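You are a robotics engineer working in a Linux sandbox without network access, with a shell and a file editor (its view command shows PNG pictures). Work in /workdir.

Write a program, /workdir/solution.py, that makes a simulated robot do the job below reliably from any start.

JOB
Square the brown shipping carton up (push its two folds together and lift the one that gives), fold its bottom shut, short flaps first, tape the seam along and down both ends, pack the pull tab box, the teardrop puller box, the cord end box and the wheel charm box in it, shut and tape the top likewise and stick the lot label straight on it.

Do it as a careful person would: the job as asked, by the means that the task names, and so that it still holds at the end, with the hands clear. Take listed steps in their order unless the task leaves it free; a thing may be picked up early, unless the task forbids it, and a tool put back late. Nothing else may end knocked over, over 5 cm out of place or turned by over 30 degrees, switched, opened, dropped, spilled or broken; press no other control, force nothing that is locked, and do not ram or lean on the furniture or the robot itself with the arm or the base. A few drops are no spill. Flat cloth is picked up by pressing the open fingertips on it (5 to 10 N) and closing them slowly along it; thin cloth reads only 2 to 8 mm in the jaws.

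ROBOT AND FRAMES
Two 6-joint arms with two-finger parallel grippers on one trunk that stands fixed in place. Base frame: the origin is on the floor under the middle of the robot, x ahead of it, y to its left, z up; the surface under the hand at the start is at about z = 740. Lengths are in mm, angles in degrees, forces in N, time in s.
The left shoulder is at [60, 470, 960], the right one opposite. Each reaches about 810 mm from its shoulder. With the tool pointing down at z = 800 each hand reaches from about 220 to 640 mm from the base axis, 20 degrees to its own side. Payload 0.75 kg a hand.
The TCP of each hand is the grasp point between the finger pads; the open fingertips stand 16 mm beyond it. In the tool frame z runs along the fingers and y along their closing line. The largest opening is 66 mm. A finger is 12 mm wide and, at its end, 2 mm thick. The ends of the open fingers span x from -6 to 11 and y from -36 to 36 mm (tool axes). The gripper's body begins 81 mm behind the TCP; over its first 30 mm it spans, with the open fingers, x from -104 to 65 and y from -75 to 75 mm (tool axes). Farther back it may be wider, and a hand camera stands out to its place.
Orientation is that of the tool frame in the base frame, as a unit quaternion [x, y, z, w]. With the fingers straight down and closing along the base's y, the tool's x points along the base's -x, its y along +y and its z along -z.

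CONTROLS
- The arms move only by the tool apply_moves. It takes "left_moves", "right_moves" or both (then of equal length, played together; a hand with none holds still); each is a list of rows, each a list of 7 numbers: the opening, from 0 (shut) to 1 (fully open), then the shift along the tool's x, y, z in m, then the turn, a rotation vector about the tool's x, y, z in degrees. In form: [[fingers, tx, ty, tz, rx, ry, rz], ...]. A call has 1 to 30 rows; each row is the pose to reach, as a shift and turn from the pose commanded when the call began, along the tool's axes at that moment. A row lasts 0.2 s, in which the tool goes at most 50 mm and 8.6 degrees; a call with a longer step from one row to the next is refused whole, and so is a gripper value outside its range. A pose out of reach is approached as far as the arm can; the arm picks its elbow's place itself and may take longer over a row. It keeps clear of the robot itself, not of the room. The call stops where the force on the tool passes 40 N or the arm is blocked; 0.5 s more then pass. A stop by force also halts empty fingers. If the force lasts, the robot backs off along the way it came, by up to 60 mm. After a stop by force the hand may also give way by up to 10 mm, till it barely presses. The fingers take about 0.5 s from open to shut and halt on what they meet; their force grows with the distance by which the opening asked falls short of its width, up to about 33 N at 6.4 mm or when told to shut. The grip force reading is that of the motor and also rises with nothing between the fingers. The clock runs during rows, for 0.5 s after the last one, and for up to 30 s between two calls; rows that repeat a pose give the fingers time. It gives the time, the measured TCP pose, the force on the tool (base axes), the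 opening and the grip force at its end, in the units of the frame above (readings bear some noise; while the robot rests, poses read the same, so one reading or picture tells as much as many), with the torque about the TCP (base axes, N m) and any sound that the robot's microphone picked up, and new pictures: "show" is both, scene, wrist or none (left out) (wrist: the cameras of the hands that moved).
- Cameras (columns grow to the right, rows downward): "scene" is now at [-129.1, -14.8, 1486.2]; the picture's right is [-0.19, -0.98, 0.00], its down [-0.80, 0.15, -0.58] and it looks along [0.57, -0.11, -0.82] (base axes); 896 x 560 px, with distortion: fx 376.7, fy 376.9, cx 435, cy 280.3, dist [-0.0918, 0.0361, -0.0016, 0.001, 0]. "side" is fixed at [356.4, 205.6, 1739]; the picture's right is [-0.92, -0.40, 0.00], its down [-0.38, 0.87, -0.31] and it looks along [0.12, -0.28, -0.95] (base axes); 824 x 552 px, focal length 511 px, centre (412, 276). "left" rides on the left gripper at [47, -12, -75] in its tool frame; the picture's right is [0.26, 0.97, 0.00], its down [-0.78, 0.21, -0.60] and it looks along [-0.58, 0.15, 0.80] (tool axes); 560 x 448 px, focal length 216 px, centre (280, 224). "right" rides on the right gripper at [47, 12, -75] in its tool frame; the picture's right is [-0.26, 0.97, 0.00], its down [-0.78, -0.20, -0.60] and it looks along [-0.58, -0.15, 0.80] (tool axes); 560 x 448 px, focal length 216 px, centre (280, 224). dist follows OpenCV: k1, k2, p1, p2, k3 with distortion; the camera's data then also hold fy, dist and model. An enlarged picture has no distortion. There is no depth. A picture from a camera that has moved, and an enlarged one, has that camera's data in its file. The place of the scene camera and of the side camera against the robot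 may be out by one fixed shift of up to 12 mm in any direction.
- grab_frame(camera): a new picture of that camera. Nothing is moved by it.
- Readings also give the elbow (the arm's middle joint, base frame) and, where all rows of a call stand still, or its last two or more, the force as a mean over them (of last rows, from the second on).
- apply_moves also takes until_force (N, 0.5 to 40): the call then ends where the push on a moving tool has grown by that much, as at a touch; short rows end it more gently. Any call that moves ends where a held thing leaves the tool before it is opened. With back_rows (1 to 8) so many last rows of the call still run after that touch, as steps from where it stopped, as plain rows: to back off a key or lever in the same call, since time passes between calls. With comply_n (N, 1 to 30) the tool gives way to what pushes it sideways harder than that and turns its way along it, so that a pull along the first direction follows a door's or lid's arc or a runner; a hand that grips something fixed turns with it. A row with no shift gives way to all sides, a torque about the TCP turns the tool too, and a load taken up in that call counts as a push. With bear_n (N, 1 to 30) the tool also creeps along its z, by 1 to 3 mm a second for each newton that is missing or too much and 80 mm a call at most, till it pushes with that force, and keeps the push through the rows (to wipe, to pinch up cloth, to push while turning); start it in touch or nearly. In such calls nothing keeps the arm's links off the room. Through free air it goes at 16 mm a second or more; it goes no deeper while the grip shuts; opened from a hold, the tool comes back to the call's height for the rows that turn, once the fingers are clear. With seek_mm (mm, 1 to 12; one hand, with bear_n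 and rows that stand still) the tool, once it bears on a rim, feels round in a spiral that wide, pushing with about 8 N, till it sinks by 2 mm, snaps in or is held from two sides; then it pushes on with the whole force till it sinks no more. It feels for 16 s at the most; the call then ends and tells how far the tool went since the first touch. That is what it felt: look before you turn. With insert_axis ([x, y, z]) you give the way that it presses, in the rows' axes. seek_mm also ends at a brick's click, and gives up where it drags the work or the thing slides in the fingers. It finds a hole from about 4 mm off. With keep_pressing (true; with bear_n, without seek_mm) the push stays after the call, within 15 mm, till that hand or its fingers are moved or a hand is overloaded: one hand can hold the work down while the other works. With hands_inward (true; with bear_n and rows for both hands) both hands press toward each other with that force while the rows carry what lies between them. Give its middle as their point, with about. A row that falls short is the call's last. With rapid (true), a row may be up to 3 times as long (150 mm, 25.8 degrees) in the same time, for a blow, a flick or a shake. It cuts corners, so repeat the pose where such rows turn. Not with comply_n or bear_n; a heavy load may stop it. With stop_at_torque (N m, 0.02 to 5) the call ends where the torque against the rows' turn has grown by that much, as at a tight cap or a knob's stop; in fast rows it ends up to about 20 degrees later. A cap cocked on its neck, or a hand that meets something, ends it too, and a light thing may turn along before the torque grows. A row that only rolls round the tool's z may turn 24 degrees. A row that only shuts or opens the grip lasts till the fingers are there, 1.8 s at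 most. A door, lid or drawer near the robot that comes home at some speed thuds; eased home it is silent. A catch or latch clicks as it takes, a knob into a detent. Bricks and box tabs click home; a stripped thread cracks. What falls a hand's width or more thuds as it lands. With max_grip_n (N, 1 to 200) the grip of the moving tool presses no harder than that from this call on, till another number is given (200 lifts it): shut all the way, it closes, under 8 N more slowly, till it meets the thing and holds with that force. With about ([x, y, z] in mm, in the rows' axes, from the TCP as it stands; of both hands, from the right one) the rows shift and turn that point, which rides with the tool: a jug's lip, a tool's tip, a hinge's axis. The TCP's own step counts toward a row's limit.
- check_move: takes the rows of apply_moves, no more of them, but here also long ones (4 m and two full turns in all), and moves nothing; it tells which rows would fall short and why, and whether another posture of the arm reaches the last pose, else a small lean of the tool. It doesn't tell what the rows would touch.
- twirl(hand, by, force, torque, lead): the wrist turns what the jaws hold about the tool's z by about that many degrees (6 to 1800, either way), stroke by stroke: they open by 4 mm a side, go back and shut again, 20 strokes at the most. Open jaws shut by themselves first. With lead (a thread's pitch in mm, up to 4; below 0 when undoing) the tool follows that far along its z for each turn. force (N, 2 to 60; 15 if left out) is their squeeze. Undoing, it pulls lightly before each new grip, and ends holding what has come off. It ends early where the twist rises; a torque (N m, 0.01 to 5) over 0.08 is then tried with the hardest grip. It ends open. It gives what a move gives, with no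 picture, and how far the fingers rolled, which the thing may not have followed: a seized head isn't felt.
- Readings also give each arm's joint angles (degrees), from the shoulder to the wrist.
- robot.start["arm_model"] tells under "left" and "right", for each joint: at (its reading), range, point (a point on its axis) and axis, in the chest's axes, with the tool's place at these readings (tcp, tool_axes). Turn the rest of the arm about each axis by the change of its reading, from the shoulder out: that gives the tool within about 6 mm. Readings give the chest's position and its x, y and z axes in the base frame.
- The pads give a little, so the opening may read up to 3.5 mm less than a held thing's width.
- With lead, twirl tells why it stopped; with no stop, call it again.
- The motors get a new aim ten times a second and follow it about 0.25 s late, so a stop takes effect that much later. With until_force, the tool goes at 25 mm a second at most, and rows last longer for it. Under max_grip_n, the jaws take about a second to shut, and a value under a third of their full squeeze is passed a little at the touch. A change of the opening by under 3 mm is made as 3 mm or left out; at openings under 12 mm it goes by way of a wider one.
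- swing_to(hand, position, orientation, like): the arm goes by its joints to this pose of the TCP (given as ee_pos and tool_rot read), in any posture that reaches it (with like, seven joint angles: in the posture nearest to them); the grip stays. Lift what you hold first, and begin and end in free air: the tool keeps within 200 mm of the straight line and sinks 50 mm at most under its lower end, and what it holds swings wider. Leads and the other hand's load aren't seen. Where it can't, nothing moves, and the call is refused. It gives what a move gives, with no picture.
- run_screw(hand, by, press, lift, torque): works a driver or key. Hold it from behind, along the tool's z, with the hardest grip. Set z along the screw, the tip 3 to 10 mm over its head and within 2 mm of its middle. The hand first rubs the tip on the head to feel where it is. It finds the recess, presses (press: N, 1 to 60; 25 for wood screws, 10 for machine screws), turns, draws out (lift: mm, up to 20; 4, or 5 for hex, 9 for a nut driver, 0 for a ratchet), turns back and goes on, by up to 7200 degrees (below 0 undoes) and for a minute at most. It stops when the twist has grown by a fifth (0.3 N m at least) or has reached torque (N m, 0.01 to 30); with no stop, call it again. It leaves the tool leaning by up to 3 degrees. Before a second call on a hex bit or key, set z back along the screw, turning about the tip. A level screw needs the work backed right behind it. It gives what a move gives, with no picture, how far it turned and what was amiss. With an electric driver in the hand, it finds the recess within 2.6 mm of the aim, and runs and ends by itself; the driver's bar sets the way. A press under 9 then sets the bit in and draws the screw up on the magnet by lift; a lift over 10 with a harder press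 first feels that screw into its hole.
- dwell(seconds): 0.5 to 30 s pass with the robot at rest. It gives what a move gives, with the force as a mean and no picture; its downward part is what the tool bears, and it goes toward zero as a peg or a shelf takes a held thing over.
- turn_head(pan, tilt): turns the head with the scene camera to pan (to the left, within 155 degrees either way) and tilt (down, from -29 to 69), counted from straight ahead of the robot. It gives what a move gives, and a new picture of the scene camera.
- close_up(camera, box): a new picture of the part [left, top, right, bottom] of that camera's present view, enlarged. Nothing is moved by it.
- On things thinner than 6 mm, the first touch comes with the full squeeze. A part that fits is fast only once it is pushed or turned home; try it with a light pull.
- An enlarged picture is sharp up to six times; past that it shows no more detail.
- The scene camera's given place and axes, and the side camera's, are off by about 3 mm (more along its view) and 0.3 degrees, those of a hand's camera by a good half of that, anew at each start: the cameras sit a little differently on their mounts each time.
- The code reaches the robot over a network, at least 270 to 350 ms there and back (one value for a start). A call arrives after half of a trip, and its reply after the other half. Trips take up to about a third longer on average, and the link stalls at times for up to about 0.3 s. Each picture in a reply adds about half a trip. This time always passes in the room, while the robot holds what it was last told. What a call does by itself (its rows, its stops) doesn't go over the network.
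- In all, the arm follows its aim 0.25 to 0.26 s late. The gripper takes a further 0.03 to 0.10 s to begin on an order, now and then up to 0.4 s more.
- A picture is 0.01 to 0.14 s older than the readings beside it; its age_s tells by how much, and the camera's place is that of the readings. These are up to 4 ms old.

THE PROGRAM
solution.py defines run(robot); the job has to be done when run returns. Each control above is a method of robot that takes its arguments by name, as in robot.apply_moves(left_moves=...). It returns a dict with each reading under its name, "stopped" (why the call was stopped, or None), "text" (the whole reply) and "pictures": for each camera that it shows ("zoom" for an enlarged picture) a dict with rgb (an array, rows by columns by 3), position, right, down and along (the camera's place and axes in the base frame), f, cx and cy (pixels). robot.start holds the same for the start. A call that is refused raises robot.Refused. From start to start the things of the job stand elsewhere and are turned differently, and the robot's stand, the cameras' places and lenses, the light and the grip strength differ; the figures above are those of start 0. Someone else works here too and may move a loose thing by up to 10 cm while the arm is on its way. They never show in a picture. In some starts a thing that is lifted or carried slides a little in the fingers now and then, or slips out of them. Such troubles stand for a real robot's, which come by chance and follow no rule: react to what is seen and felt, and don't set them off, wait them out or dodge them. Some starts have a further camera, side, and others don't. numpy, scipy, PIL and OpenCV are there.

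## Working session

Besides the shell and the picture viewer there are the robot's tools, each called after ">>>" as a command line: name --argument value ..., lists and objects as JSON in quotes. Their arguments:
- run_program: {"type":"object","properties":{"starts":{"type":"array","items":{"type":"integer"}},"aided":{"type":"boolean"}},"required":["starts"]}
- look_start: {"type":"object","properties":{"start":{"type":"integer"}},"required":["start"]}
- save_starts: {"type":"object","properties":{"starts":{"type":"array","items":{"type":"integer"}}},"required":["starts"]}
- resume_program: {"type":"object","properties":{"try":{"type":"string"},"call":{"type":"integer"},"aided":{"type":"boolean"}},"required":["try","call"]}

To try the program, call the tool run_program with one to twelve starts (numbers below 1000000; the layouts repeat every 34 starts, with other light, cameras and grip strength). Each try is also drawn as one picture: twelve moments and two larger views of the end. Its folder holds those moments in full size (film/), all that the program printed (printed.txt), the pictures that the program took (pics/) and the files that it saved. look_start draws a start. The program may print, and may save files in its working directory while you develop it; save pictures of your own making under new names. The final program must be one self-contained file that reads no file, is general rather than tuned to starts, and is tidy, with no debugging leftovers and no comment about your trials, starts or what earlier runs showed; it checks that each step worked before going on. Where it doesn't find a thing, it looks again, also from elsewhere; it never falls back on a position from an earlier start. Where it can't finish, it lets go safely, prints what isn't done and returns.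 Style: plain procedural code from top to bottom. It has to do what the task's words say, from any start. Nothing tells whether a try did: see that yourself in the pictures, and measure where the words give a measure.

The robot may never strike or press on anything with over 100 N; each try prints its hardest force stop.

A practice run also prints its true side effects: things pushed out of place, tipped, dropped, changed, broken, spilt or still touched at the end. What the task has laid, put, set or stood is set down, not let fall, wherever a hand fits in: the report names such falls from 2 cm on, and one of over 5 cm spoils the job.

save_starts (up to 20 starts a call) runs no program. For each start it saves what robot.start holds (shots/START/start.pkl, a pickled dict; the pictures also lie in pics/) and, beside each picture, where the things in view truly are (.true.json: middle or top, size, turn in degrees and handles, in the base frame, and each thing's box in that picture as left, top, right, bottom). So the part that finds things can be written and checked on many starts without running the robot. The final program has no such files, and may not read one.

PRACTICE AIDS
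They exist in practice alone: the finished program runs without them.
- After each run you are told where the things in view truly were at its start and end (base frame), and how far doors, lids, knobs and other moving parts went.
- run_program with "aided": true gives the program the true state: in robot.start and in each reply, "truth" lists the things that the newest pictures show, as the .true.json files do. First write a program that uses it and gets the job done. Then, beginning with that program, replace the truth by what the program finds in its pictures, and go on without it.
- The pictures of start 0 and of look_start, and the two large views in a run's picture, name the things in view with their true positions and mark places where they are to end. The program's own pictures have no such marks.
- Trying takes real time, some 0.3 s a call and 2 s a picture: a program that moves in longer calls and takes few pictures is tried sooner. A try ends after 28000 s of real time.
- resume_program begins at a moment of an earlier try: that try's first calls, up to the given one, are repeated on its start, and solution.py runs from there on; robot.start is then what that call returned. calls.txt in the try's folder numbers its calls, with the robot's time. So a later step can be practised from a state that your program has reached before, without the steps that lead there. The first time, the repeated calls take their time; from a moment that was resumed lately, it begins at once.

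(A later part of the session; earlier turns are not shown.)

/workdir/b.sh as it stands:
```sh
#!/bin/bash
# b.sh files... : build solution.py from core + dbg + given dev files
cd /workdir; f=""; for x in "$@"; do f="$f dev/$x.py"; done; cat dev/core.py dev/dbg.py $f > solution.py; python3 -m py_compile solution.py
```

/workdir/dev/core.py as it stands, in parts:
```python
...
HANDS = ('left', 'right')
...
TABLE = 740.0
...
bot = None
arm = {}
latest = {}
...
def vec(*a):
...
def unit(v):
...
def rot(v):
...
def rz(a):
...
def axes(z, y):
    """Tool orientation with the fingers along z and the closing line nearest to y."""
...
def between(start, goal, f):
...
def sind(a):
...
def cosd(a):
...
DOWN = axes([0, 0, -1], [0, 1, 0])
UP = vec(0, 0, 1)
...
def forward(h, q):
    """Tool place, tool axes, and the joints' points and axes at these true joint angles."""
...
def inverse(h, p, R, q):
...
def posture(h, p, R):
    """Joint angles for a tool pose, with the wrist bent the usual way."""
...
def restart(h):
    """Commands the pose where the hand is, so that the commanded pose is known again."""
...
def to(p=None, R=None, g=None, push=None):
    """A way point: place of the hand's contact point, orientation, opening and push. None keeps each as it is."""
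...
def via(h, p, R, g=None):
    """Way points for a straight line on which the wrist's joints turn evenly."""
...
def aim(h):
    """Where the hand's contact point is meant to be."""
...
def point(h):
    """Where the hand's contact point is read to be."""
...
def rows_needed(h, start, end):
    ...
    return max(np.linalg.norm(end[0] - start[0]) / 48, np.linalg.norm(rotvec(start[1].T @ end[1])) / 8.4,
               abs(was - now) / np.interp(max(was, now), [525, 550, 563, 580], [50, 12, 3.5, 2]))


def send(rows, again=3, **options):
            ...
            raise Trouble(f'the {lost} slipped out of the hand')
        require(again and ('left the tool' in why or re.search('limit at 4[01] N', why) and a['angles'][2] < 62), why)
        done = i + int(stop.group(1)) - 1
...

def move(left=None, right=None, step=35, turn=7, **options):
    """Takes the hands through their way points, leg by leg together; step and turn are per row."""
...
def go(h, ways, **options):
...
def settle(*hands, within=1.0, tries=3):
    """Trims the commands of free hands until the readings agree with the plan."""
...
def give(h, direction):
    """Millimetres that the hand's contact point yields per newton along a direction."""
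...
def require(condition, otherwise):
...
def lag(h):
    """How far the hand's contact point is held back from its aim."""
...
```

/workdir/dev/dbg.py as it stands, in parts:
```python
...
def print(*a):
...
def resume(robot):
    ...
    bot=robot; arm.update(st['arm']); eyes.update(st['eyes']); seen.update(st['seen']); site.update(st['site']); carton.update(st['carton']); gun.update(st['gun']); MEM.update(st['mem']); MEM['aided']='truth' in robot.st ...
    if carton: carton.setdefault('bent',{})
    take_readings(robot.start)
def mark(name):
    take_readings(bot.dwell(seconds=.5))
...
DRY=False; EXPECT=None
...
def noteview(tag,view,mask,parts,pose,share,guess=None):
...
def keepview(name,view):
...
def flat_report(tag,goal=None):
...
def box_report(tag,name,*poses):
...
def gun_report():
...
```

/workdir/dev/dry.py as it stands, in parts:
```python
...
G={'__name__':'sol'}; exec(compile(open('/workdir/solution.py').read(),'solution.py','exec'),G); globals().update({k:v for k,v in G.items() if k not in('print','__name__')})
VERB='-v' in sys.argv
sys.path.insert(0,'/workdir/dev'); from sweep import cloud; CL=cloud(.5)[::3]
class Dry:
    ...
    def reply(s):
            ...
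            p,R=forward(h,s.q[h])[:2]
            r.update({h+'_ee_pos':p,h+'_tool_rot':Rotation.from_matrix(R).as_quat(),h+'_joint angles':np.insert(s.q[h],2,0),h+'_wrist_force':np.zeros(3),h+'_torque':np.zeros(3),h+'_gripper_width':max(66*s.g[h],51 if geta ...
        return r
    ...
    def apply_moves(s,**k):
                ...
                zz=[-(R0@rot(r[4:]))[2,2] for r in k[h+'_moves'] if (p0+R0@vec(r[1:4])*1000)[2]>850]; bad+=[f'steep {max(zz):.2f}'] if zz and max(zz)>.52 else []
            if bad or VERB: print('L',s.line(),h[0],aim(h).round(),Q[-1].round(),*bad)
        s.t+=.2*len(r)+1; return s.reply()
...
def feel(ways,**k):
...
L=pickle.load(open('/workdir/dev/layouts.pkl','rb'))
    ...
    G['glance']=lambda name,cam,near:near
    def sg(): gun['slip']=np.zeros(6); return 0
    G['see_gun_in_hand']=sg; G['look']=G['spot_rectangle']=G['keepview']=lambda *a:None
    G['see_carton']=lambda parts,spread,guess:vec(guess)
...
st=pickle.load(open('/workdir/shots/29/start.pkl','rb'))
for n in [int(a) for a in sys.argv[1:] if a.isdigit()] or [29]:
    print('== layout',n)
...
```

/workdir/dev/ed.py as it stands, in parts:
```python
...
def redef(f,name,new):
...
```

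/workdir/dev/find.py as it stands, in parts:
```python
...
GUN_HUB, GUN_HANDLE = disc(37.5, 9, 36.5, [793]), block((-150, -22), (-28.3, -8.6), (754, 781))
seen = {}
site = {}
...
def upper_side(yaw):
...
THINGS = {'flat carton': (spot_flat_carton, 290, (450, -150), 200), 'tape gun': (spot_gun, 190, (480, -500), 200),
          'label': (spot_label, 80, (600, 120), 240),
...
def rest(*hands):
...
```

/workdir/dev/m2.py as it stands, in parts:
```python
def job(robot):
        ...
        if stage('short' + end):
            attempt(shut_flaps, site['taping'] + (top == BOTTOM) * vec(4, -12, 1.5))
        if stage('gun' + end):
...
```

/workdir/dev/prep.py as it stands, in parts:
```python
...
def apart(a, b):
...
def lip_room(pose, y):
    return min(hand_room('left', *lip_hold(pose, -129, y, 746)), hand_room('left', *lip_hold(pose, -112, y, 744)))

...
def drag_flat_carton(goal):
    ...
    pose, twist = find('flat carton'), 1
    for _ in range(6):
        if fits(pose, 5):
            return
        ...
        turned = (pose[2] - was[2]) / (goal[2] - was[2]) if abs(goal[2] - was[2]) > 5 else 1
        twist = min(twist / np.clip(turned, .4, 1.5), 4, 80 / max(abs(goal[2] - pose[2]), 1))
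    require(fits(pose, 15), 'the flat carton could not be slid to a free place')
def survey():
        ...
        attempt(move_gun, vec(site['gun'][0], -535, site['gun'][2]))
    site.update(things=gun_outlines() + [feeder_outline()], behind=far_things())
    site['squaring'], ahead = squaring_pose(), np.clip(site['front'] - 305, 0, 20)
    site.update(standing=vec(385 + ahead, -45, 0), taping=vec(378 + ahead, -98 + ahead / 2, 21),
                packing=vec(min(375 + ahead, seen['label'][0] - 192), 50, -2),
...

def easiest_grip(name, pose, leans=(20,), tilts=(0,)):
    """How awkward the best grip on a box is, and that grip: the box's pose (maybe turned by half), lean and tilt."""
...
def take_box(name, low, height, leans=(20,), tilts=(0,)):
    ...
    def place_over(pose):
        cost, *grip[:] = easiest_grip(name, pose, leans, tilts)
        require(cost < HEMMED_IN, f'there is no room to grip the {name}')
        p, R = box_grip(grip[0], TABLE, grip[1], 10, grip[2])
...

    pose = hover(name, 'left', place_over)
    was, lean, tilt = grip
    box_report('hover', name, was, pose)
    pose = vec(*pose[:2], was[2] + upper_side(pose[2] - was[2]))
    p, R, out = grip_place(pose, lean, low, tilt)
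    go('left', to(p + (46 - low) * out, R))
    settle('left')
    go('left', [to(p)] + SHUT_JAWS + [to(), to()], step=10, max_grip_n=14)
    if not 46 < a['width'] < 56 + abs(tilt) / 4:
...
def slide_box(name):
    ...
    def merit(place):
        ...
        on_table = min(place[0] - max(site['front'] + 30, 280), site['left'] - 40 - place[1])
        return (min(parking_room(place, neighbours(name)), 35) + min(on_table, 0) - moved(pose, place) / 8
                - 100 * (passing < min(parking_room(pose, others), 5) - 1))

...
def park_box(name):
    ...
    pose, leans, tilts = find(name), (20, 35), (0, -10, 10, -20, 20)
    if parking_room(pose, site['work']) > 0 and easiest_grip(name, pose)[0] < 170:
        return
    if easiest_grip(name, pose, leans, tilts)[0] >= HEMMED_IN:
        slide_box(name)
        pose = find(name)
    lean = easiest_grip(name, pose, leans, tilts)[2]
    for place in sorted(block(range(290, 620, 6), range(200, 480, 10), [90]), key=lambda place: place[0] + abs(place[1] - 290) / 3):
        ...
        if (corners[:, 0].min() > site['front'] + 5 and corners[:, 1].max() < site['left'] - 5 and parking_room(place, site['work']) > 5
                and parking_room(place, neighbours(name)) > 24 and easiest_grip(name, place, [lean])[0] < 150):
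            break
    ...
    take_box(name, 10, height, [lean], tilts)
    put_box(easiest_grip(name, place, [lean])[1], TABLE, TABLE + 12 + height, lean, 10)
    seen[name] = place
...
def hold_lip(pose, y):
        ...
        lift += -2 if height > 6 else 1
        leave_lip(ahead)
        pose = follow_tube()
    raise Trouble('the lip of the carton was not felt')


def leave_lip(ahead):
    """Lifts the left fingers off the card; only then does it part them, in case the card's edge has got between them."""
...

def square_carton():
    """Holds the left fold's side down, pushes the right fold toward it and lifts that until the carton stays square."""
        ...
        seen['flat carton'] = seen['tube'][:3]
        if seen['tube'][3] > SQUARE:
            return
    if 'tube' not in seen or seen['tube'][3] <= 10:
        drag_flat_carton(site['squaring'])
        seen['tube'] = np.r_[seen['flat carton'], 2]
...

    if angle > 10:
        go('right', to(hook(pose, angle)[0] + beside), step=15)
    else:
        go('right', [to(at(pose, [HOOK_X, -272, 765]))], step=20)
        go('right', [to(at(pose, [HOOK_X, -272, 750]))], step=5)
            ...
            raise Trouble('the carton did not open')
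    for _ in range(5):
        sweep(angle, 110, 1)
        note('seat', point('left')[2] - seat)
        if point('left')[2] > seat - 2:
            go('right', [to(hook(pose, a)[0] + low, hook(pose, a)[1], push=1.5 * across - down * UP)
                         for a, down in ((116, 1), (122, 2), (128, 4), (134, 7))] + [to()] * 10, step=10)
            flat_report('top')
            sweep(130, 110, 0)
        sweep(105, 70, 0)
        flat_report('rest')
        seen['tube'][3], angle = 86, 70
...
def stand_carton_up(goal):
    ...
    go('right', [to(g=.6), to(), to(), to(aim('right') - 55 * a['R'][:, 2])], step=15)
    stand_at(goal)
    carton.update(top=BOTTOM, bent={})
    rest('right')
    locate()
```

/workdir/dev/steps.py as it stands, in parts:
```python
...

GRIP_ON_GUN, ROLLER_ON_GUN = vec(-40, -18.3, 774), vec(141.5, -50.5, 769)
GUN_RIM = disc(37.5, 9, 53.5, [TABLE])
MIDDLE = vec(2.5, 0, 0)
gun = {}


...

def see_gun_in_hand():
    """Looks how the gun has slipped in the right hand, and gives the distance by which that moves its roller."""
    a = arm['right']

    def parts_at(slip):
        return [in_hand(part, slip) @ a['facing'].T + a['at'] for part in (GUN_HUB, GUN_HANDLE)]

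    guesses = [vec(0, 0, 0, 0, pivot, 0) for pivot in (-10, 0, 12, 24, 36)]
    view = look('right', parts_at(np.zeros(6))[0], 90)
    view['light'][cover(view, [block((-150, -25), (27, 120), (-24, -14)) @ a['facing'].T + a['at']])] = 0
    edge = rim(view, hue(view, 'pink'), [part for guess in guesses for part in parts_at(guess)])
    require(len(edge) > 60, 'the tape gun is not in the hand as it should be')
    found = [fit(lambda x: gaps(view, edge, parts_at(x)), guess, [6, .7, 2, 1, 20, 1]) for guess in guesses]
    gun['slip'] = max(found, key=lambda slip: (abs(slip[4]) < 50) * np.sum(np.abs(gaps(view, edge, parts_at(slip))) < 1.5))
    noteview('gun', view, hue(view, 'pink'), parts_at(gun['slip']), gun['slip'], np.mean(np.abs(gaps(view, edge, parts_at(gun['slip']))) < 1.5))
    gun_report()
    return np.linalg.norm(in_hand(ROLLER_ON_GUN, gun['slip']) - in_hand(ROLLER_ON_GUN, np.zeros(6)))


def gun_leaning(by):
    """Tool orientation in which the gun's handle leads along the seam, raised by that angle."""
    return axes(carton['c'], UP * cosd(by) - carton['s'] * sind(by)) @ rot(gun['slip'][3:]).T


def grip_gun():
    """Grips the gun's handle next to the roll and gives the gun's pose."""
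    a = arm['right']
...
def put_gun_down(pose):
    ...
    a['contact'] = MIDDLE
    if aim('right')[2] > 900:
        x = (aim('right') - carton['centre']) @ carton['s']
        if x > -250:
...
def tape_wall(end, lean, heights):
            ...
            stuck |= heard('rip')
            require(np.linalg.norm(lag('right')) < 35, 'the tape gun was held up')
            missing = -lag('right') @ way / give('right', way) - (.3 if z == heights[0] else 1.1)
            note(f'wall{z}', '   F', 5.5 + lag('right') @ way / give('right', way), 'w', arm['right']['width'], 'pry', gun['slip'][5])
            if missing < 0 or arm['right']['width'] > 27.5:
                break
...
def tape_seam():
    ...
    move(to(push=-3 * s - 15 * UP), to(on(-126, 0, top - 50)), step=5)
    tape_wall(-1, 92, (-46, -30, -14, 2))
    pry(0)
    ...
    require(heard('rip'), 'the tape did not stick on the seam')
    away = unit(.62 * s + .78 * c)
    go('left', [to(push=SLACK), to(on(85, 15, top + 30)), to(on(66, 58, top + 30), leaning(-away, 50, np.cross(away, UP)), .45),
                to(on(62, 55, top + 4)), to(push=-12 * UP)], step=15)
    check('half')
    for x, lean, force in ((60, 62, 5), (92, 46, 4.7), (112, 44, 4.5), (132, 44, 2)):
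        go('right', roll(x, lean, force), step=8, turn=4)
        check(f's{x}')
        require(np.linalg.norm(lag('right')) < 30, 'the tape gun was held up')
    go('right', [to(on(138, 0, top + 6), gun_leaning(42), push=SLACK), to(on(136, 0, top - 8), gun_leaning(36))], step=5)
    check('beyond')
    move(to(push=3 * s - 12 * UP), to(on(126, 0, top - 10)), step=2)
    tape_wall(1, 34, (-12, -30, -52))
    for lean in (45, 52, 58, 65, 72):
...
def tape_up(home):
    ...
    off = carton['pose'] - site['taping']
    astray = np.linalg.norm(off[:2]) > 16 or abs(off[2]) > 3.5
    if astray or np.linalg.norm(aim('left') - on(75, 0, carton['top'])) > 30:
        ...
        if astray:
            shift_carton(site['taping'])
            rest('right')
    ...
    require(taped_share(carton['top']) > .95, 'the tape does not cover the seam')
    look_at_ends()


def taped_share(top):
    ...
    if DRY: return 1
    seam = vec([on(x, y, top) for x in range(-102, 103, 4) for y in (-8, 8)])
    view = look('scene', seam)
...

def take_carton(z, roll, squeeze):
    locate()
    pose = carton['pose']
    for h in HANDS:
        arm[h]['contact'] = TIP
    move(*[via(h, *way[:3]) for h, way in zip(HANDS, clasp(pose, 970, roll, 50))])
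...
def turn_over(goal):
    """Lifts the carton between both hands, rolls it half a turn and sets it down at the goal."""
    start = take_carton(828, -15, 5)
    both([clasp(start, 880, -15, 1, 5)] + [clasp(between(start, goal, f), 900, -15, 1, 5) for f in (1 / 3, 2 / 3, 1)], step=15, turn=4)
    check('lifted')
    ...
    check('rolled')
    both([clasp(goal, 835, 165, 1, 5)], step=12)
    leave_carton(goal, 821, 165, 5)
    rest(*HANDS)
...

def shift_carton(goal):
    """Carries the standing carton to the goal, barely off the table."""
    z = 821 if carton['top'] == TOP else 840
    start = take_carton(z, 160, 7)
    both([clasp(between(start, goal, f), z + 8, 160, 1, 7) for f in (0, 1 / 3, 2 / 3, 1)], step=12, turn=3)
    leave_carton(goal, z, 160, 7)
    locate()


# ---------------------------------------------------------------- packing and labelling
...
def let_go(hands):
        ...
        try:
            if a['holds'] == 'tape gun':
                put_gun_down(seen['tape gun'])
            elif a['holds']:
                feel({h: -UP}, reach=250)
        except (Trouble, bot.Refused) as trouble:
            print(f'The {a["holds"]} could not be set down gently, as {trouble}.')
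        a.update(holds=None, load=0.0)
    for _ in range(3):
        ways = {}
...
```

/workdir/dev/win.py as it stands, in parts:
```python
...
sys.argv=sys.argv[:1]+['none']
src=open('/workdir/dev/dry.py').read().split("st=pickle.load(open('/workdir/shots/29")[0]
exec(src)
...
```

```bash
cd /workdir; cat > /tmp/e1.py <<'E'
import sys; sys.path.insert(0,'/workdir/dev'); from ed import *
# core
sub('core',"[525, 550, 563, 580], [50, 12, 3.5, 2]","[490, 525, 550, 563, 580], [50, 20, 7, 3, 2]")
sub('core',"a['angles'][2] < 62","a['angles'][2] < 80")
# lip reach
sub('prep',"min(hand_room('left', *lip_hold(pose, -129, y, 746)), hand_room('left', *lip_hold(pose, -112, y, 744)))",
 "min(hand_room(*lip_hold(pose, -129, y, 742)), hand_room(*lip_hold(pose, -112, y, 739)))")
redef('prep','hand_room','''
def body_as_read(p, R):
    """The left hand's body about a pose as the robot itself reckons it, which keeps that off its base plate."""
    a = arm['left']
    q = posture('left', p, R)
    (p0, R0, _, _), (p1, R1, _, _) = forward('left', q), forward('left', q - a['offset'])
    return (HAND_BODY @ R1.T + p1 - p0 - a['shift']) @ R0


def hand_room(p, R):
    """The room, in mm, that a pose of the left fingertips leaves to the base plate and to the end of the arm's easy reach."""
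    body = (site['hand'] - TIP) @ R.T + p
    return min(np.maximum(body[:, 0] - PLATE_FRONT, body[:, 2] - PLATE_TOP).min(),
               570 - np.linalg.norm(p - 216 * R[:, 2] - arm['left']['shoulder']))
''')
redef('prep','strain','''
def strain(p, R):
    """How awkward a pose of the left fingertips is for the arm; under 100 it is easy."""
    cramped = 8 * max(0, 10 - hand_room(p, R))
    if cramped > 300:
        return 1000
    p = p - R @ TIP
    q, miss = inverse('left', p, R, posture('left', p, R))
    return (cramped + 50 * miss + abs(q[5]) / 2 + abs(q[3]) / 4 + 5 * max(0, 30 - q[4])
            + 10 * max(0, abs(q[3]) - 150, abs(q[5]) - 150))
''')
sub('prep',"site.update(things=gun_outlines() + [feeder_outline()], behind=far_things())",
"""site.update(things=gun_outlines() + [feeder_outline()], behind=far_things(),
                hand=np.vstack([HAND_BODY, body_as_read(*lip_hold(vec(430, -130, -20), -120, 25, 745))]))""")
sub('prep',"    for _ in range(6):\n        if fits(pose, 5):","    for _ in range(10):\n        if fits(pose, 5):")
sub('prep',"twist = min(twist / np.clip(turned, .4, 1.5), 4, 80 / max(abs(goal[2] - pose[2]), 1))","twist = np.clip(twist / np.clip(turned, .4, 1.5), 1, 1.7)")
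# grips
redef('prep','easiest_grip','''
def easiest_grip(name, pose, low, leans=(20,), tilts=(0,)):
    """How awkward the best grip on a box is, and that grip: the box's pose (maybe turned by half), lean and tilt."""
    grips = []
    for way in (pose, pose + [0, 0, 180]):
        for lean, tilt, _ in block(leans, tilts, [0]):
            room = min(finger_room(name, *grip_place(way, lean, low, tilt)), apart(box_outline(pose), feeder_outline()) + 3)
            cost = 2 * HEMMED_IN if room < -1 else strain(*box_grip(way, TABLE + 10, lean, 10, tilt)) + HEMMED_IN * (room < 2)
            grips.append((cost + 12 * max(0, 7 - room) + lean - 20 + 2.5 * abs(tilt), way, lean, tilt))
    return min(grips, key=lambda grip: grip[0])
''')
sub('prep',"""        cost, *grip[:] = easiest_grip(name, pose, leans, tilts)
        require(cost < HEMMED_IN, f'there""","""        cost, *grip[:] = easiest_grip(name, pose, low, leans, tilts)
        require(cost < 2 * HEMMED_IN, f'there""")
sub('prep',"""    pose = hover(name, 'left', place_over)
    was, lean, tilt = grip
    box_report('hover', name, was, pose)
    pose = vec(*pose[:2], was[2] + upper_side(pose[2] - was[2]))
    p, R, out = grip_place(pose, lean, low, tilt)
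    go('left', to(p + (46 - low) * out, R))
    settle('left')
""","""    for tries_left in (2, 1, 0):
        pose = hover(name, 'left', place_over)
        was, lean, tilt = grip
        box_report('hover', name, was, pose)
        pose = vec(*pose[:2], was[2] + upper_side(pose[2] - was[2]))
        p, R, out = grip_place(pose, lean, low, tilt)
        go('left', to(p + (46 - low) * out, R))
        settle('left')
        now = glance(name, 'left', pose)
        note('last look', name[:5], None if now is None else moved(pose, now))
        if not tries_left or now is not None and moved(pose, now) < 6:
            break
        go('left', to(p - 85 * R[:, 2]))
""")
sub('prep',"""        return (min(parking_room(place, neighbours(name)), 35) + min(on_table, 0) - moved(pose, place) / 8
                - 100 * (passing < min(parking_room(pose, others), 5) - 1))""",
"""        fingers = max(finger_room(name, *grip_place(place + [0, 0, turn], 20, 10, 0)) for turn in (0, 180))
        return (min(parking_room(place, neighbours(name)), 35) + 2 * min(fingers, 10) + min(on_table, 0) - moved(pose, place) / 8
                - 100 * (passing < min(parking_room(pose, others), 5) - 1))""")
sub('prep',"easiest_grip(name, pose)[0] < 170","easiest_grip(name, pose, 20)[0] < 170")
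sub('prep',"if easiest_grip(name, pose, leans, tilts)[0] >= HEMMED_IN:","if easiest_grip(name, pose, 10, leans, tilts)[0] >= HEMMED_IN:")
sub('prep',"lean = easiest_grip(name, pose, leans, tilts)[2]","lean = easiest_grip(name, pose, 10, leans, tilts)[2]")
sub('prep',"neighbours(name)) > 24 and easiest_grip(name, place, [lean])[0] < 150","neighbours(name)) > 28 and easiest_grip(name, place, 10, [lean])[0] < 150")
sub('prep',"put_box(easiest_grip(name, place, [lean])[1]","put_box(easiest_grip(name, place, 10, [lean])[1]")
# squaring
sub('prep',"""    if angle > 10:
        go('right', to(hook(pose, angle)[0] + beside), step=15)
    else:
""","""    was_flat = angle <= 10
    if not was_flat:
        go('right', to(hook(pose, angle)[0] + beside), step=15)
    else:
""")
sub('prep',"    for _ in range(5):\n        sweep(angle, 110, 1)","    for fold_count in range(1, 6):\n        sweep(angle, 110, 1)")
sub('prep',"""        if seen['tube'][3] > SQUARE:
            break
        require(point('left')[2] > seat - 2, 'the left fingers slipped off the carton')
""","""        held = point('left')[2] > seat - 2
        if seen['tube'][3] > SQUARE and not (was_flat and held and fold_count == 1):
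            break
        require(held, 'the left fingers slipped off the carton')
""")
sub('prep',"""    leave_lip(ahead)
    move([to(lip_hold(pose, -150, y + 60, 900)[0])],
         [to(aim('right') - 25 * across + 25 * UP), to(aim('right') - 60 * across + 100 * UP)])
    rest('left')
    flat_report('left')
""","""    leave_tube(pose, y, low)
""")
sub('prep',"def square_carton():",'''def leave_tube(pose, y, low):
    """Takes the left fingers off the squared carton while the right hand holds it down, as the card may cling to them."""
    ahead, across, _ = rz(pose[2]).T
    go('right', [to(aim('right') - 10 * across + 50 * UP), to(at(pose, [HOOK_X, -10, 918]) + low)])
    go('right', [to(at(pose, [HOOK_X, -10, 897]) + low), to(push=-4.5 * UP), to()], step=5)
    flat_report('held')
    leave_lip(ahead)
    go('left', to(lip_hold(pose, -150, y + 60, 900)[0]), step=20)
    flat_report('off')
    go('right', [to(push=SLACK), to(aim('right') + 30 * UP), to(at(pose, [HOOK_X, -225, 975]))], step=20)
    rest('left')
    flat_report('left')
    follow_tube()
    require(seen['tube'][3] > SQUARE - 4, 'the carton fell back')


def square_carton():''')
sub('prep',"""    stand_at(goal)
    carton.update(top=BOTTOM, bent={})
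    rest('right')
    locate()""","""    stand_at(goal)
    carton.update(top=BOTTOM, bent={})
    rest('right')
    locate()
    require(moved(goal, carton['pose']) < 60, 'the carton does not stand where it should')""")
sub('prep',"taping=vec(378 + ahead, -98 + ahead / 2, 21)","taping=vec(378 + ahead, -94 + ahead / 2, 21)")
# gun
sub('steps',"GRIP_ON_GUN, ROLLER_ON_GUN = vec(-40, -18.3, 774), vec(141.5, -50.5, 769)","GRIP_ON_GUN, ROLLER_ON_GUN = vec(-42, -18.3, 774), vec(141.5, -50.5, 769)")
sub('steps',"MIDDLE = vec(2.5, 0, 0)\n","MIDDLE = vec(2.5, 0, 0)\nAS_GRIPPED = vec(0, 0, 0, 0, -10, 0)\n")
redef('steps','see_gun_in_hand','''
def see_gun_in_hand():
    """Looks how the gun has slipped in the right hand, and gives the distance by which that moves its roller."""
    a = arm['right']

    def parts_at(slip):
        return [in_hand(part, slip) @ a['facing'].T + a['at'] for part in (GUN_HUB, GUN_HANDLE)]

    guesses = [AS_GRIPPED + [0, 0, 0, 0, pivot, 0] for pivot in (-8, 0, 12, 24, 36)]
    view = look('right', parts_at(np.zeros(6))[0], 90)
    view['light'][cover(view, [block((-150, -25), (27, 120), (-24, -14)) @ a['facing'].T + a['at']])] = 0
    edge = rim(view, hue(view, 'pink'), [part for guess in guesses for part in parts_at(guess)])
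    if len(edge) < 60:
        return np.inf
    found = [fit(lambda x: gaps(view, edge, parts_at(x)), guess, [6, .7, 2, 1, 20, 1]) for guess in guesses]
    gun['slip'] = max(found, key=lambda slip: (abs(slip[4]) < 50) * np.sum(np.abs(gaps(view, edge, parts_at(slip))) < 1.5))
    noteview('gun', view, hue(view, 'pink'), parts_at(gun['slip']), gun['slip'], np.mean(np.abs(gaps(view, edge, parts_at(gun['slip']))) < 1.5))
    gun_report()
    return np.linalg.norm(in_hand(ROLLER_ON_GUN, gun['slip']) - in_hand(ROLLER_ON_GUN, AS_GRIPPED))
''')
redef('steps','gun_leaning','''
def gun_leaning(by):
    """Tool orientation in which the gun's handle leads along the seam, raised by that angle; askew only as the arm's range needs."""
    off = carton['yaw'] - site['taping'][2]
    skew = np.clip(np.clip(off, -2.5, 2.5) - off, -3.5, 3.5)
    return rz(skew) @ axes(carton['c'], UP * cosd(by) - carton['s'] * sind(by)) @ rot(gun['slip'][3:]).T
''')
redef('steps','grip_gun','''
def draw_gun_near():
    """Drags the gun by its handle to where the hand can get upright over it, if it lies farther off."""
    a = arm['right']
    pose = find('tape gun')
    handle = at(pose, GRIP_ON_GUN - [20, 0, 0])
    outward = vec(*(at(pose, GRIP_ON_GUN) - a['shoulder'])[:2], 0)
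    too_far = np.linalg.norm(outward) - 520
    if too_far > 35:
        R = rot(30 * np.cross(unit(outward), UP)) @ rz(pose[2]) @ DOWN
        near = handle - (too_far + 20) * unit(outward)
        go('right', via('right', handle - 90 * R[:, 2], R, 1) + [to(handle - 40 * R[:, 2])])
        settle('right', within=2)
        go('right', [to(handle), to(g=.3), to(), to(), to(near), to(g=1), to(), to(), to(near - 90 * R[:, 2])], step=10)
        rest('right')


def grip_gun():
    """Grips the gun's handle next to the roll and gives the gun's pose."""
    a = arm['right']
    a['contact'], gun['slip'] = MIDDLE, AS_GRIPPED.copy()
    draw_gun_near()
    pose = hover('tape gun', 'right', lambda pose: (at(pose, GRIP_ON_GUN) + 70 * UP, rz(pose[2]) @ DOWN))
    grip, R = gun_raised(pose, 0)[:2]
    go('right', to(grip + 28 * UP, R))
    settle('right')
    go('right', [to(grip)] + SHUT_JAWS, step=10)
    require(18 < a['width'] < 26, 'the tape gun was not gripped')
    a.update(holds='tape gun', load=2.6, load_at=vec(-70, 25, 0))
    return pose
''')
sub('steps',"    if aim('right')[2] > 900:\n","    if aim('right')[2] > 900 or aim('right')[2] > 850 and aim('right')[1] > -370:\n")
sub('steps',"""            require(np.linalg.norm(lag('right')) < 35, 'the tape gun was held up')
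            missing = -lag('right') @ way / give('right', way) - (.3 if z == heights[0] else 1.1)
""","""            require(np.linalg.norm(np.cross(lag('right'), way)) < 35, 'the tape gun was held up')
            missing = -lag('right') @ way / give('right', way) - (.3 if z == heights[0] else 1.1)
""")
sub('steps',"if missing < 0 or arm['right']['width'] > 27.5:","if missing < 0 or arm['right']['width'] > 27.5 or z > -8:")
sub('steps',"tape_wall(-1, 92, (-46, -30, -14, 2))","tape_wall(-1, 92, (-46, -30, -14, -2))")
sub('steps',"    away = unit(.62 * s + .78 * c)\n","    away = rz(site['taping'][2]) @ unit([.78, .62, 0])\n")
sub('steps',"(112, 44, 4.5), (132, 44, 2)):","(112, 44, 4.5), (124, 44, 4.5), (136, 44, 4.2)):")
sub('steps',"""        require(np.linalg.norm(lag('right')) < 30, 'the tape gun was held up')
    go('right', [to(on(138, 0, top + 6), gun_leaning(42), push=SLACK), to(on(136, 0, top - 8), gun_leaning(36))], step=5)""",
"""        require(lag('right') @ s < 30, 'the tape gun was held up')
    go('right', [to(on(138, 0, top + 6), gun_leaning(42), push=SLACK), to(on(136, 0, top - 7), gun_leaning(36))], step=5)""")
sub('steps',"to(on(126, 0, top - 10)), step=2)\n    tape_wall(1, 34, (-12, -30, -52))","to(on(126, 0, top - 8)), step=2)\n    tape_wall(1, 34, (-9, -30, -52))")
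sub('steps',"np.linalg.norm(off[:2]) > 16 or abs(off[2]) > 3.5","np.linalg.norm(off[:2]) > 18 or abs(off[2]) > 6")
sub('steps',"range(-102, 103, 4)","range(-104, 105, 4)")
sub('steps',"    look_at_ends()\n","    require(ends_taped(), 'the tape does not go down both ends')\n")
redef('steps','look_at_ends','''
def ends_taped():
    """Looks with both hands' cameras whether the tape, browner than the card beside it, goes down the end walls."""
    top, browner = carton['top'], []
    move(*[gaze(h, on(end * 235, -10, top + 85), on(end * 114, 0, top - 25)) for h, end in zip(HANDS, (1, -1))])
    for h, end in zip(HANDS, (1, -1)):
        if DRY: browner = [1]; continue
        view = look(h, vec([on(end * 114, y, top - z) for y in (-70, 70) for z in (0, 90)]), 10)
        view['truth'] = dict(pose=carton['pose'], top=top, end=end)  # dbg
        keepview(f'end{top}{h[0]}{int(latest["time"])}', view)
        for z in range(12, 37, 6):
            lane, beside = (sample(view, view['warm'] + view['red'], [on(end * 113, y + middle, top - z) for y in range(-10, 11, 2)])
                            for middle in (0, 46))
            browner.append(np.median(lane) - np.median(beside))
    note('ends', 100 * vec(browner))
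    rest(*HANDS)
    return min(browner) > .12
''')
sub('steps',"take_carton(828, -15, 5)","take_carton(838, -15, 5)")
sub('steps',"clasp(start, 880, -15, 1, 5)","clasp(start, 885, -15, 1, 5)")
sub('steps',"both([clasp(goal, 835, 165, 1, 5)], step=12)\n    leave_carton(goal, 821, 165, 5)","both([clasp(goal, 825, 165, 1, 5)], step=12)\n    leave_carton(goal, 811, 165, 5)")
redef('steps','shift_carton','''
def shift_carton(goal):
    """Carries the standing carton to the goal, barely off the table."""
    z, roll = (821, 160) if carton['top'] == TOP else (838, -15)
    start = take_carton(z, roll, 7)
    both([clasp(between(start, goal, f), z + 8, roll, 1, 7) for f in (0, 1 / 3, 2 / 3, 1)], step=12, turn=3)
    leave_carton(goal, z, roll, 7)
    locate()
''')
sub('steps',"""        try:
            if a['holds'] == 'tape gun':
                put_gun_down(seen['tape gun'])
            elif a['holds']:
                feel({h: -UP}, reach=250)
        except (Trouble, bot.Refused) as trouble:
            print(f'The {a["holds"]} could not be set down gently, as {trouble}.')
        a.update""","""        for _ in range(5):
            try:
                if a['holds'] == 'tape gun':
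                    put_gun_down(seen['tape gun'])
                elif a['holds']:
                    feel({h: -UP}, reach=250)
                break
            except (Trouble, bot.Refused) as trouble:
                print(f'Setting down was held up, as {trouble}.')
        a.update""")
sub('m2',"vec(4, -12, 1.5)","vec(5, -11, -4)")
sub('dbg',"    if carton: carton.setdefault('bent',{})\n","    if carton: carton.setdefault('bent',{})\n    site.setdefault('hand',HAND_BODY)\n")
sub('dry',"gun['slip']=np.zeros(6); return 0","gun['slip']=AS_GRIPPED+[0,0,0,0,4,0]; return 0")
sub('dry',"arm[h]['contact'] is G['MIDDLE']","arm[h]['contact'] is G['MIDDLE']")
E
python3 /tmp/e1.py && ./b.sh vision find steps prep m2 && time python3 dev/dry.py 0 7 12 13 2>&1 | tail -70
```

```text
== layout 0
== layout 7
L attempt:1613 stand_carton_up:2106 r [462. -45. 988.] [ 39.  33.  57.  24.  70. -56.] jump 28
== layout 12
== layout 13
L attempt:1613 stand_carton_up:2106 r [462. -45. 988.] [ 39.  33.  57.  24.  70. -56.] jump 27
real	1m20.179s
user	1m20.003s
sys	0m0.183s
```

```bash
cd /workdir; cat > dev/t21.py <<'E'
import sys; sys.argv=['x']
src=open('/workdir/dev/dry.py').read().split("for n in [int(a)")[0]; exec(src)
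G['attempt']=lambda step,*a,**k: seen.update({'tape gun':a[0]})
for n in range(34):
    out=[]
    for off in (0,-6,6):
        d=Dry(st); carton.clear(); seen.clear(); seen.update({k:v.copy() for k,v in L[n].items() if k in THINGS}); G['table_edges']=lambda:L[n]['edges']
        arm['left']['offset']=vec(0,0,0,off/3,off/3,off); survey(); out.append(f"{site['squaring'].round()} {squaring_room(site['squaring']):.0f}")
    print(n,L[n]['edges'],seen['flat carton'].round(),*out)
E
time python3 dev/t21.py
cat > dev/t22.py <<'E'
import sys; sys.argv=['x']
src=open('/workdir/dev/dry.py').read().split("for n in [int(a)")[0]; exec(src)
d=Dry(st)
for h in HANDS: restart(h)
rest(*HANDS); site['taping']=vec(378,-94,21)
for pose in ((373,-97,30),(360,-110,12),(400,-70,28),(395,-120,14)):
    print(pose); stand_at(vec(pose)); carton.update(top=BOTTOM,bent=dict(left=1,right=1,near=1,far=1)); shift_carton(site['taping']); rest('right'); hold_shut(); let_go(['left']); rest(*HANDS)
for pose in ((648,-489,92),(700,-420,0),(690,-560,-60),(680,-450,170),(650,-500,-120)):
    print(pose); seen['tape gun']=vec(pose); arm['right']['contact']=MIDDLE; draw_gun_near()
    seen['tape gun']=vec(pose)-[70,0,0]; G['draw_gun_near']=lambda:0; take_gun(); put_gun_down(vec(450,-535,0)); rest('right')
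E
python3 dev/t22.py
```

```text
0 [250. 395.] [ 519. -168.   -5.] [ 485. -165.  -16.] 16 [ 485. -165.  -16.] 16 [ 485. -165.  -16.] 16
1 [300. 445.] [ 420. -115.   25.] [485. -55.  11.] 15 [ 475. -145.  -11.] 17 [485. -55.  11.] 15
2 [219. 445.] [ 459. -113.    2.] [ 465. -170.  -11.] 8 [ 465. -170.  -11.] 8 [ 475. -165.  -16.] 3
3 [300. 495.] [469. -88.  -0.] [ 480. -105.   -2.] 15 [ 480. -105.   -2.] 15 [ 485. -105.   -2.] 15
4 [219. 495.] [ 441. -126.   -1.] [ 470. -115.   -9.] 14 [ 470. -115.   -9.] 14 [ 480. -100.   -7.] 11
5 [219. 445.] [ 330. -193.   37.] [ 460. -150.   -7.] 2 [ 460. -150.   -7.] 2 [ 465. -145.   -4.] -1
6 [219. 345.] [ 366. -237.   -0.] [ 435. -235.  -20.] -6 [ 435. -235.  -20.] -6 [ 435. -225.  -25.] -11
7 [219. 445.] [ 411. -154.    2.] [ 470. -175.   -9.] 5 [ 470. -175.   -9.] 5 [ 475. -175.   -9.] 2
8 [250. 395.] [ 398. -198.   32.] [ 470. -190.  -18.] 13 [ 470. -190.  -18.] 13 [ 480. -190.  -16.] 9
9 [250. 520.] [411. -84.  18.] [480. -85.   4.] 15 [475. -75.   2.] 16 [480. -85.   4.] 15
10 [300. 445.] [ 529. -185.    4.] [ 495. -155.   -9.] 20 [ 495. -155.   -9.] 20 [ 515. -165.  -14.] 18
11 [250. 395.] [ 514. -161.   -8.] [ 470. -175.  -27.] 18 [ 470. -175.  -27.] 18 [ 470. -175.  -27.] 16
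12 [250. 495.] [ 487. -140.  -26.] [ 475. -140.  -22.] 15 [ 475. -140.  -22.] 15 [ 485. -135.  -20.] 16
13 [300. 495.] [470. -87.  -0.] [ 480. -105.   -2.] 15 [ 480. -105.   -2.] 15 [ 485. -105.   -2.] 15
14 [300. 445.] [ 479. -134.    0.] [ 480. -150.   -7.] 18 [ 480. -150.   -7.] 18 [ 485. -145.  -11.] 16
15 [322. 492.] [ 504. -140.    1.] [ 500. -130.   -2.] 17 [ 500. -130.   -2.] 17 [ 500. -130.   -2.] 17
16 [300. 445.] [ 464. -140.   -1.] [ 480. -150.   -7.] 18 [ 480. -150.   -7.] 18 [ 485. -145.  -11.] 16
17 [219. 495.] [ 358. -105.   15.] [ 475. -120.   -9.] 18 [ 475. -120.   -9.] 18 [ 485. -120.   -9.] 14
18 [219. 345.] [ 433. -208.    5.] [ 455. -230.  -25.] 4 [ 455. -230.  -25.] 4 [ 460. -230.  -25.] 0
19 [250. 345.] [ 468. -211.  -16.] [ 455. -215.  -25.] 9 [ 455. -215.  -25.] 9 [ 468. -216.  -21.] 5
20 [219. 395.] [ 452. -272.   20.] [ 470. -195.  -16.] 12 [ 470. -195.  -16.] 12 [ 475. -195.  -16.] 8
21 [250. 395.] [ 436. -239.  -28.] [ 465. -195.  -20.] 14 [ 465. -195.  -20.] 14 [ 480. -190.  -16.] 11
22 [250. 445.] [ 431. -131.   16.] [ 465. -140.  -25.] 15 [ 465. -140.  -25.] 15 [ 475. -145.  -25.] 15
23 [250. 395.] [ 383. -212.   -0.] [ 465. -190.  -14.] 8 [ 465. -190.  -14.] 8 [ 465. -185.  -25.] 3
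24 [250. 495.] [488. -87. -23.] [480. -85. -11.] 16 [480. -85. -11.] 16 [485. -95.  -7.] 19
25 [250. 395.] [ 403. -195.    7.] [ 470. -190.  -16.] 15 [ 470. -190.  -16.] 15 [ 480. -180.  -14.] 12
26 [300. 445.] [ 472. -137.   -0.] [ 480. -150.   -7.] 18 [ 480. -150.   -7.] 18 [ 485. -145.  -11.] 16
27 [219. 495.] [ 417. -127.   -5.] [ 475. -115.   -4.] 15 [ 475. -115.   -4.] 15 [ 480. -105.   -4.] 17
28 [250. 395.] [ 476. -102.   28.] [ 475. -160.  -20.] 15 [ 475. -160.  -20.] 15 [ 480. -165.  -20.] 17
29 [300. 520.] [503. -33.  -2.] [505. -60.  -2.] 19 [505. -60.  -2.] 19 [505. -60.  -2.] 19
30 [219. 495.] [ 433. -145.  -19.] [ 475. -130.  -11.] 16 [ 475. -130.  -11.] 16 [ 485. -115.   -7.] 17
31 [250. 395.] [ 409. -224.    7.] [ 470. -195.  -18.] 14 [ 470. -195.  -18.] 14 [ 480. -195.  -16.] 9
32 [219. 395.] [ 427. -240.   21.] [ 455. -205.  -22.] 5 [ 455. -205.  -22.] 5 [ 470. -210.  -18.] 4
33 [250. 445.] [ 501. -197.   -5.] [ 495. -165.  -11.] 18 [ 495. -165.  -11.] 18 [ 495. -165.  -11.] 18
(373, -97, 30)
L shift_carton:1474 take_carton:1440 l [291.  45. 970.] [ 61.   7. 136. 175.  42.  18.] miss 6 j3 margin 0
L shift_carton:1474 take_carton:1441 l [309.  14. 838.] [ 60.  36. 127. 175.  64.  16.] miss 11 j3 margin 0
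L shift_carton:1474 take_carton:1442 l [309.  14. 838.] [ 60.  36. 128. 175.  63.  16.] miss 20 j3 margin 0
L shift_carton:1474 take_carton:1442 l [309.  14. 838.] [ 60.  36. 127. 175.  64.  16.] miss 30 j3 margin 0
L shift_carton:1474 take_carton:1443 l [316.   3. 838.] [ 60.  37. 124. 175.  61.  16.] miss 31 j3 margin 0
L shift_carton:1475 l [337.  13. 846.] [ 51.  36. 122. 158.  60.  24.] miss 30 j3 margin 0
(360, -110, 12)
(400, -70, 28)
(395, -120, 14)
(648, -489, 92)
L draw_gun_near:1232 r [ 513. -535.  852.] [  -9.   16.  117.    5.   16. -105.] pitch 9
(700, -420, 0)
L draw_gun_near:1232 r [ 494. -446.  852.] [  3.  12. 122.  -0.  15.   3.] pitch 6
(690, -560, -60)
L draw_gun_near:1232 r [ 502. -501.  852.] [ -4.  13. 121.  -4.  16.  60.] pitch 7
(680, -450, 170)
L draw_gun_near:1232 r [ 534. -452.  852.] [   2.   17.  114.    1.   18. -169.] pitch 11
L grip_gun:1241 hover:877 r [ 655. -439.  844.] [   3.   56.   36.    0.   85. -167.] elbow 36
L take_gun:1279 grip_gun:1243 r [ 655. -439.  802.] [   4.   50.   56.   -3.   61. -165.] elbow 36
L take_gun:1280 r [ 385. -490.  827.] [ 14.  17. 132. -98.  32.  37.] pitch 9 jump 23
(650, -500, -120)
L draw_gun_near:1232 r [ 525. -441.  852.] [  4.  16. 116.  -4.  17. 127.] pitch 10
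real	1m24.115s
user	1m24.208s
sys	0m0.068s
```

```bash
cd /workdir; cat > /tmp/e2.py <<'E'
import sys; sys.path.insert(0,'/workdir/dev'); from ed import *
sub('steps',"""def take_carton(z, roll, squeeze):
    locate()
    pose = carton['pose']
""","""def take_carton(z, roll, squeeze):
    \"\"\"Clasps the carton by its end walls; that also turns it back if it stands turned farther than the left wrist goes.\"\"\"
    locate()
    pose = vec(*carton['pose'][:2], min(carton['pose'][2], 22))
""")
sub('steps',"to(near), to(g=1), to(), to(), to(near - 90 * R[:, 2])]","to(near), to(g=1), to(), to(), to(near + 70 * UP)]")
sub('steps',"R = rot(30 * np.cross(unit(outward), UP))","R = rot(min(too_far / 3.5, 35) * np.cross(unit(outward), UP))")
sub('steps',"near = handle - (too_far + 20) * unit(outward)","near = handle - too_far * unit(outward)")
sub('t22',"d=Dry(st)\n","d=Dry(st); VERB=False\n")
sub('t22',"(395,-120,14))","(395,-120,14),(360,-115,30),(398,-115,30),(360,-75,30))")
sub('t22',"vec(pose)-[70,0,0]","vec(pose)-[150,0,0]")
E
python3 /tmp/e2.py && ./b.sh vision find steps prep m2 && python3 dev/t22.py; sed -i 's/if bad or VERB/bad+=[f"fore {np.abs(Q[:,3]).max():.0f}"]*int(np.abs(Q[:,3]).max()>166)\n            if bad or VERB/' dev/dry.py; python3 dev/t22.py | head -40
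```

```text
(373, -97, 30)
(360, -110, 12)
(400, -70, 28)
(395, -120, 14)
(360, -115, 30)
(398, -115, 30)
(360, -75, 30)
(648, -489, 92)
(700, -420, 0)
(690, -560, -60)
(680, -450, 170)
L draw_gun_near:1232 r [ 599. -449.  844.] [   2.   40.   92.    2.   11. -169.] pitch 11
L draw_gun_near:1232 r [ 599. -449.  844.] [   2.   26.  101.    1.   15. -169.] pitch 5 j5 margin 4
L take_gun:1280 r [ 385. -490.  827.] [ 19.  17. 138. -97.  39.  46.] pitch 6 jump 26
(650, -500, -120)
(373, -97, 30)
(360, -110, 12)
(400, -70, 28)
(395, -120, 14)
(360, -115, 30)
(398, -115, 30)
(360, -75, 30)
(648, -489, 92)
(700, -420, 0)
(690, -560, -60)
(680, -450, 170)
L draw_gun_near:1232 r [ 599. -449.  844.] [   2.   40.   92.    2.   11. -169.] pitch 11
L draw_gun_near:1232 r [ 599. -449.  844.] [   2.   26.  101.    1.   15. -169.] pitch 5 j5 margin 4
L take_gun:1280 r [ 385. -490.  827.] [ 19.  17. 138. -97.  39.  46.] pitch 6 jump 26
(650, -500, -120)
```

```bash
cd /workdir; ./b.sh vision find steps prep m2
```

```text
(no output)
```

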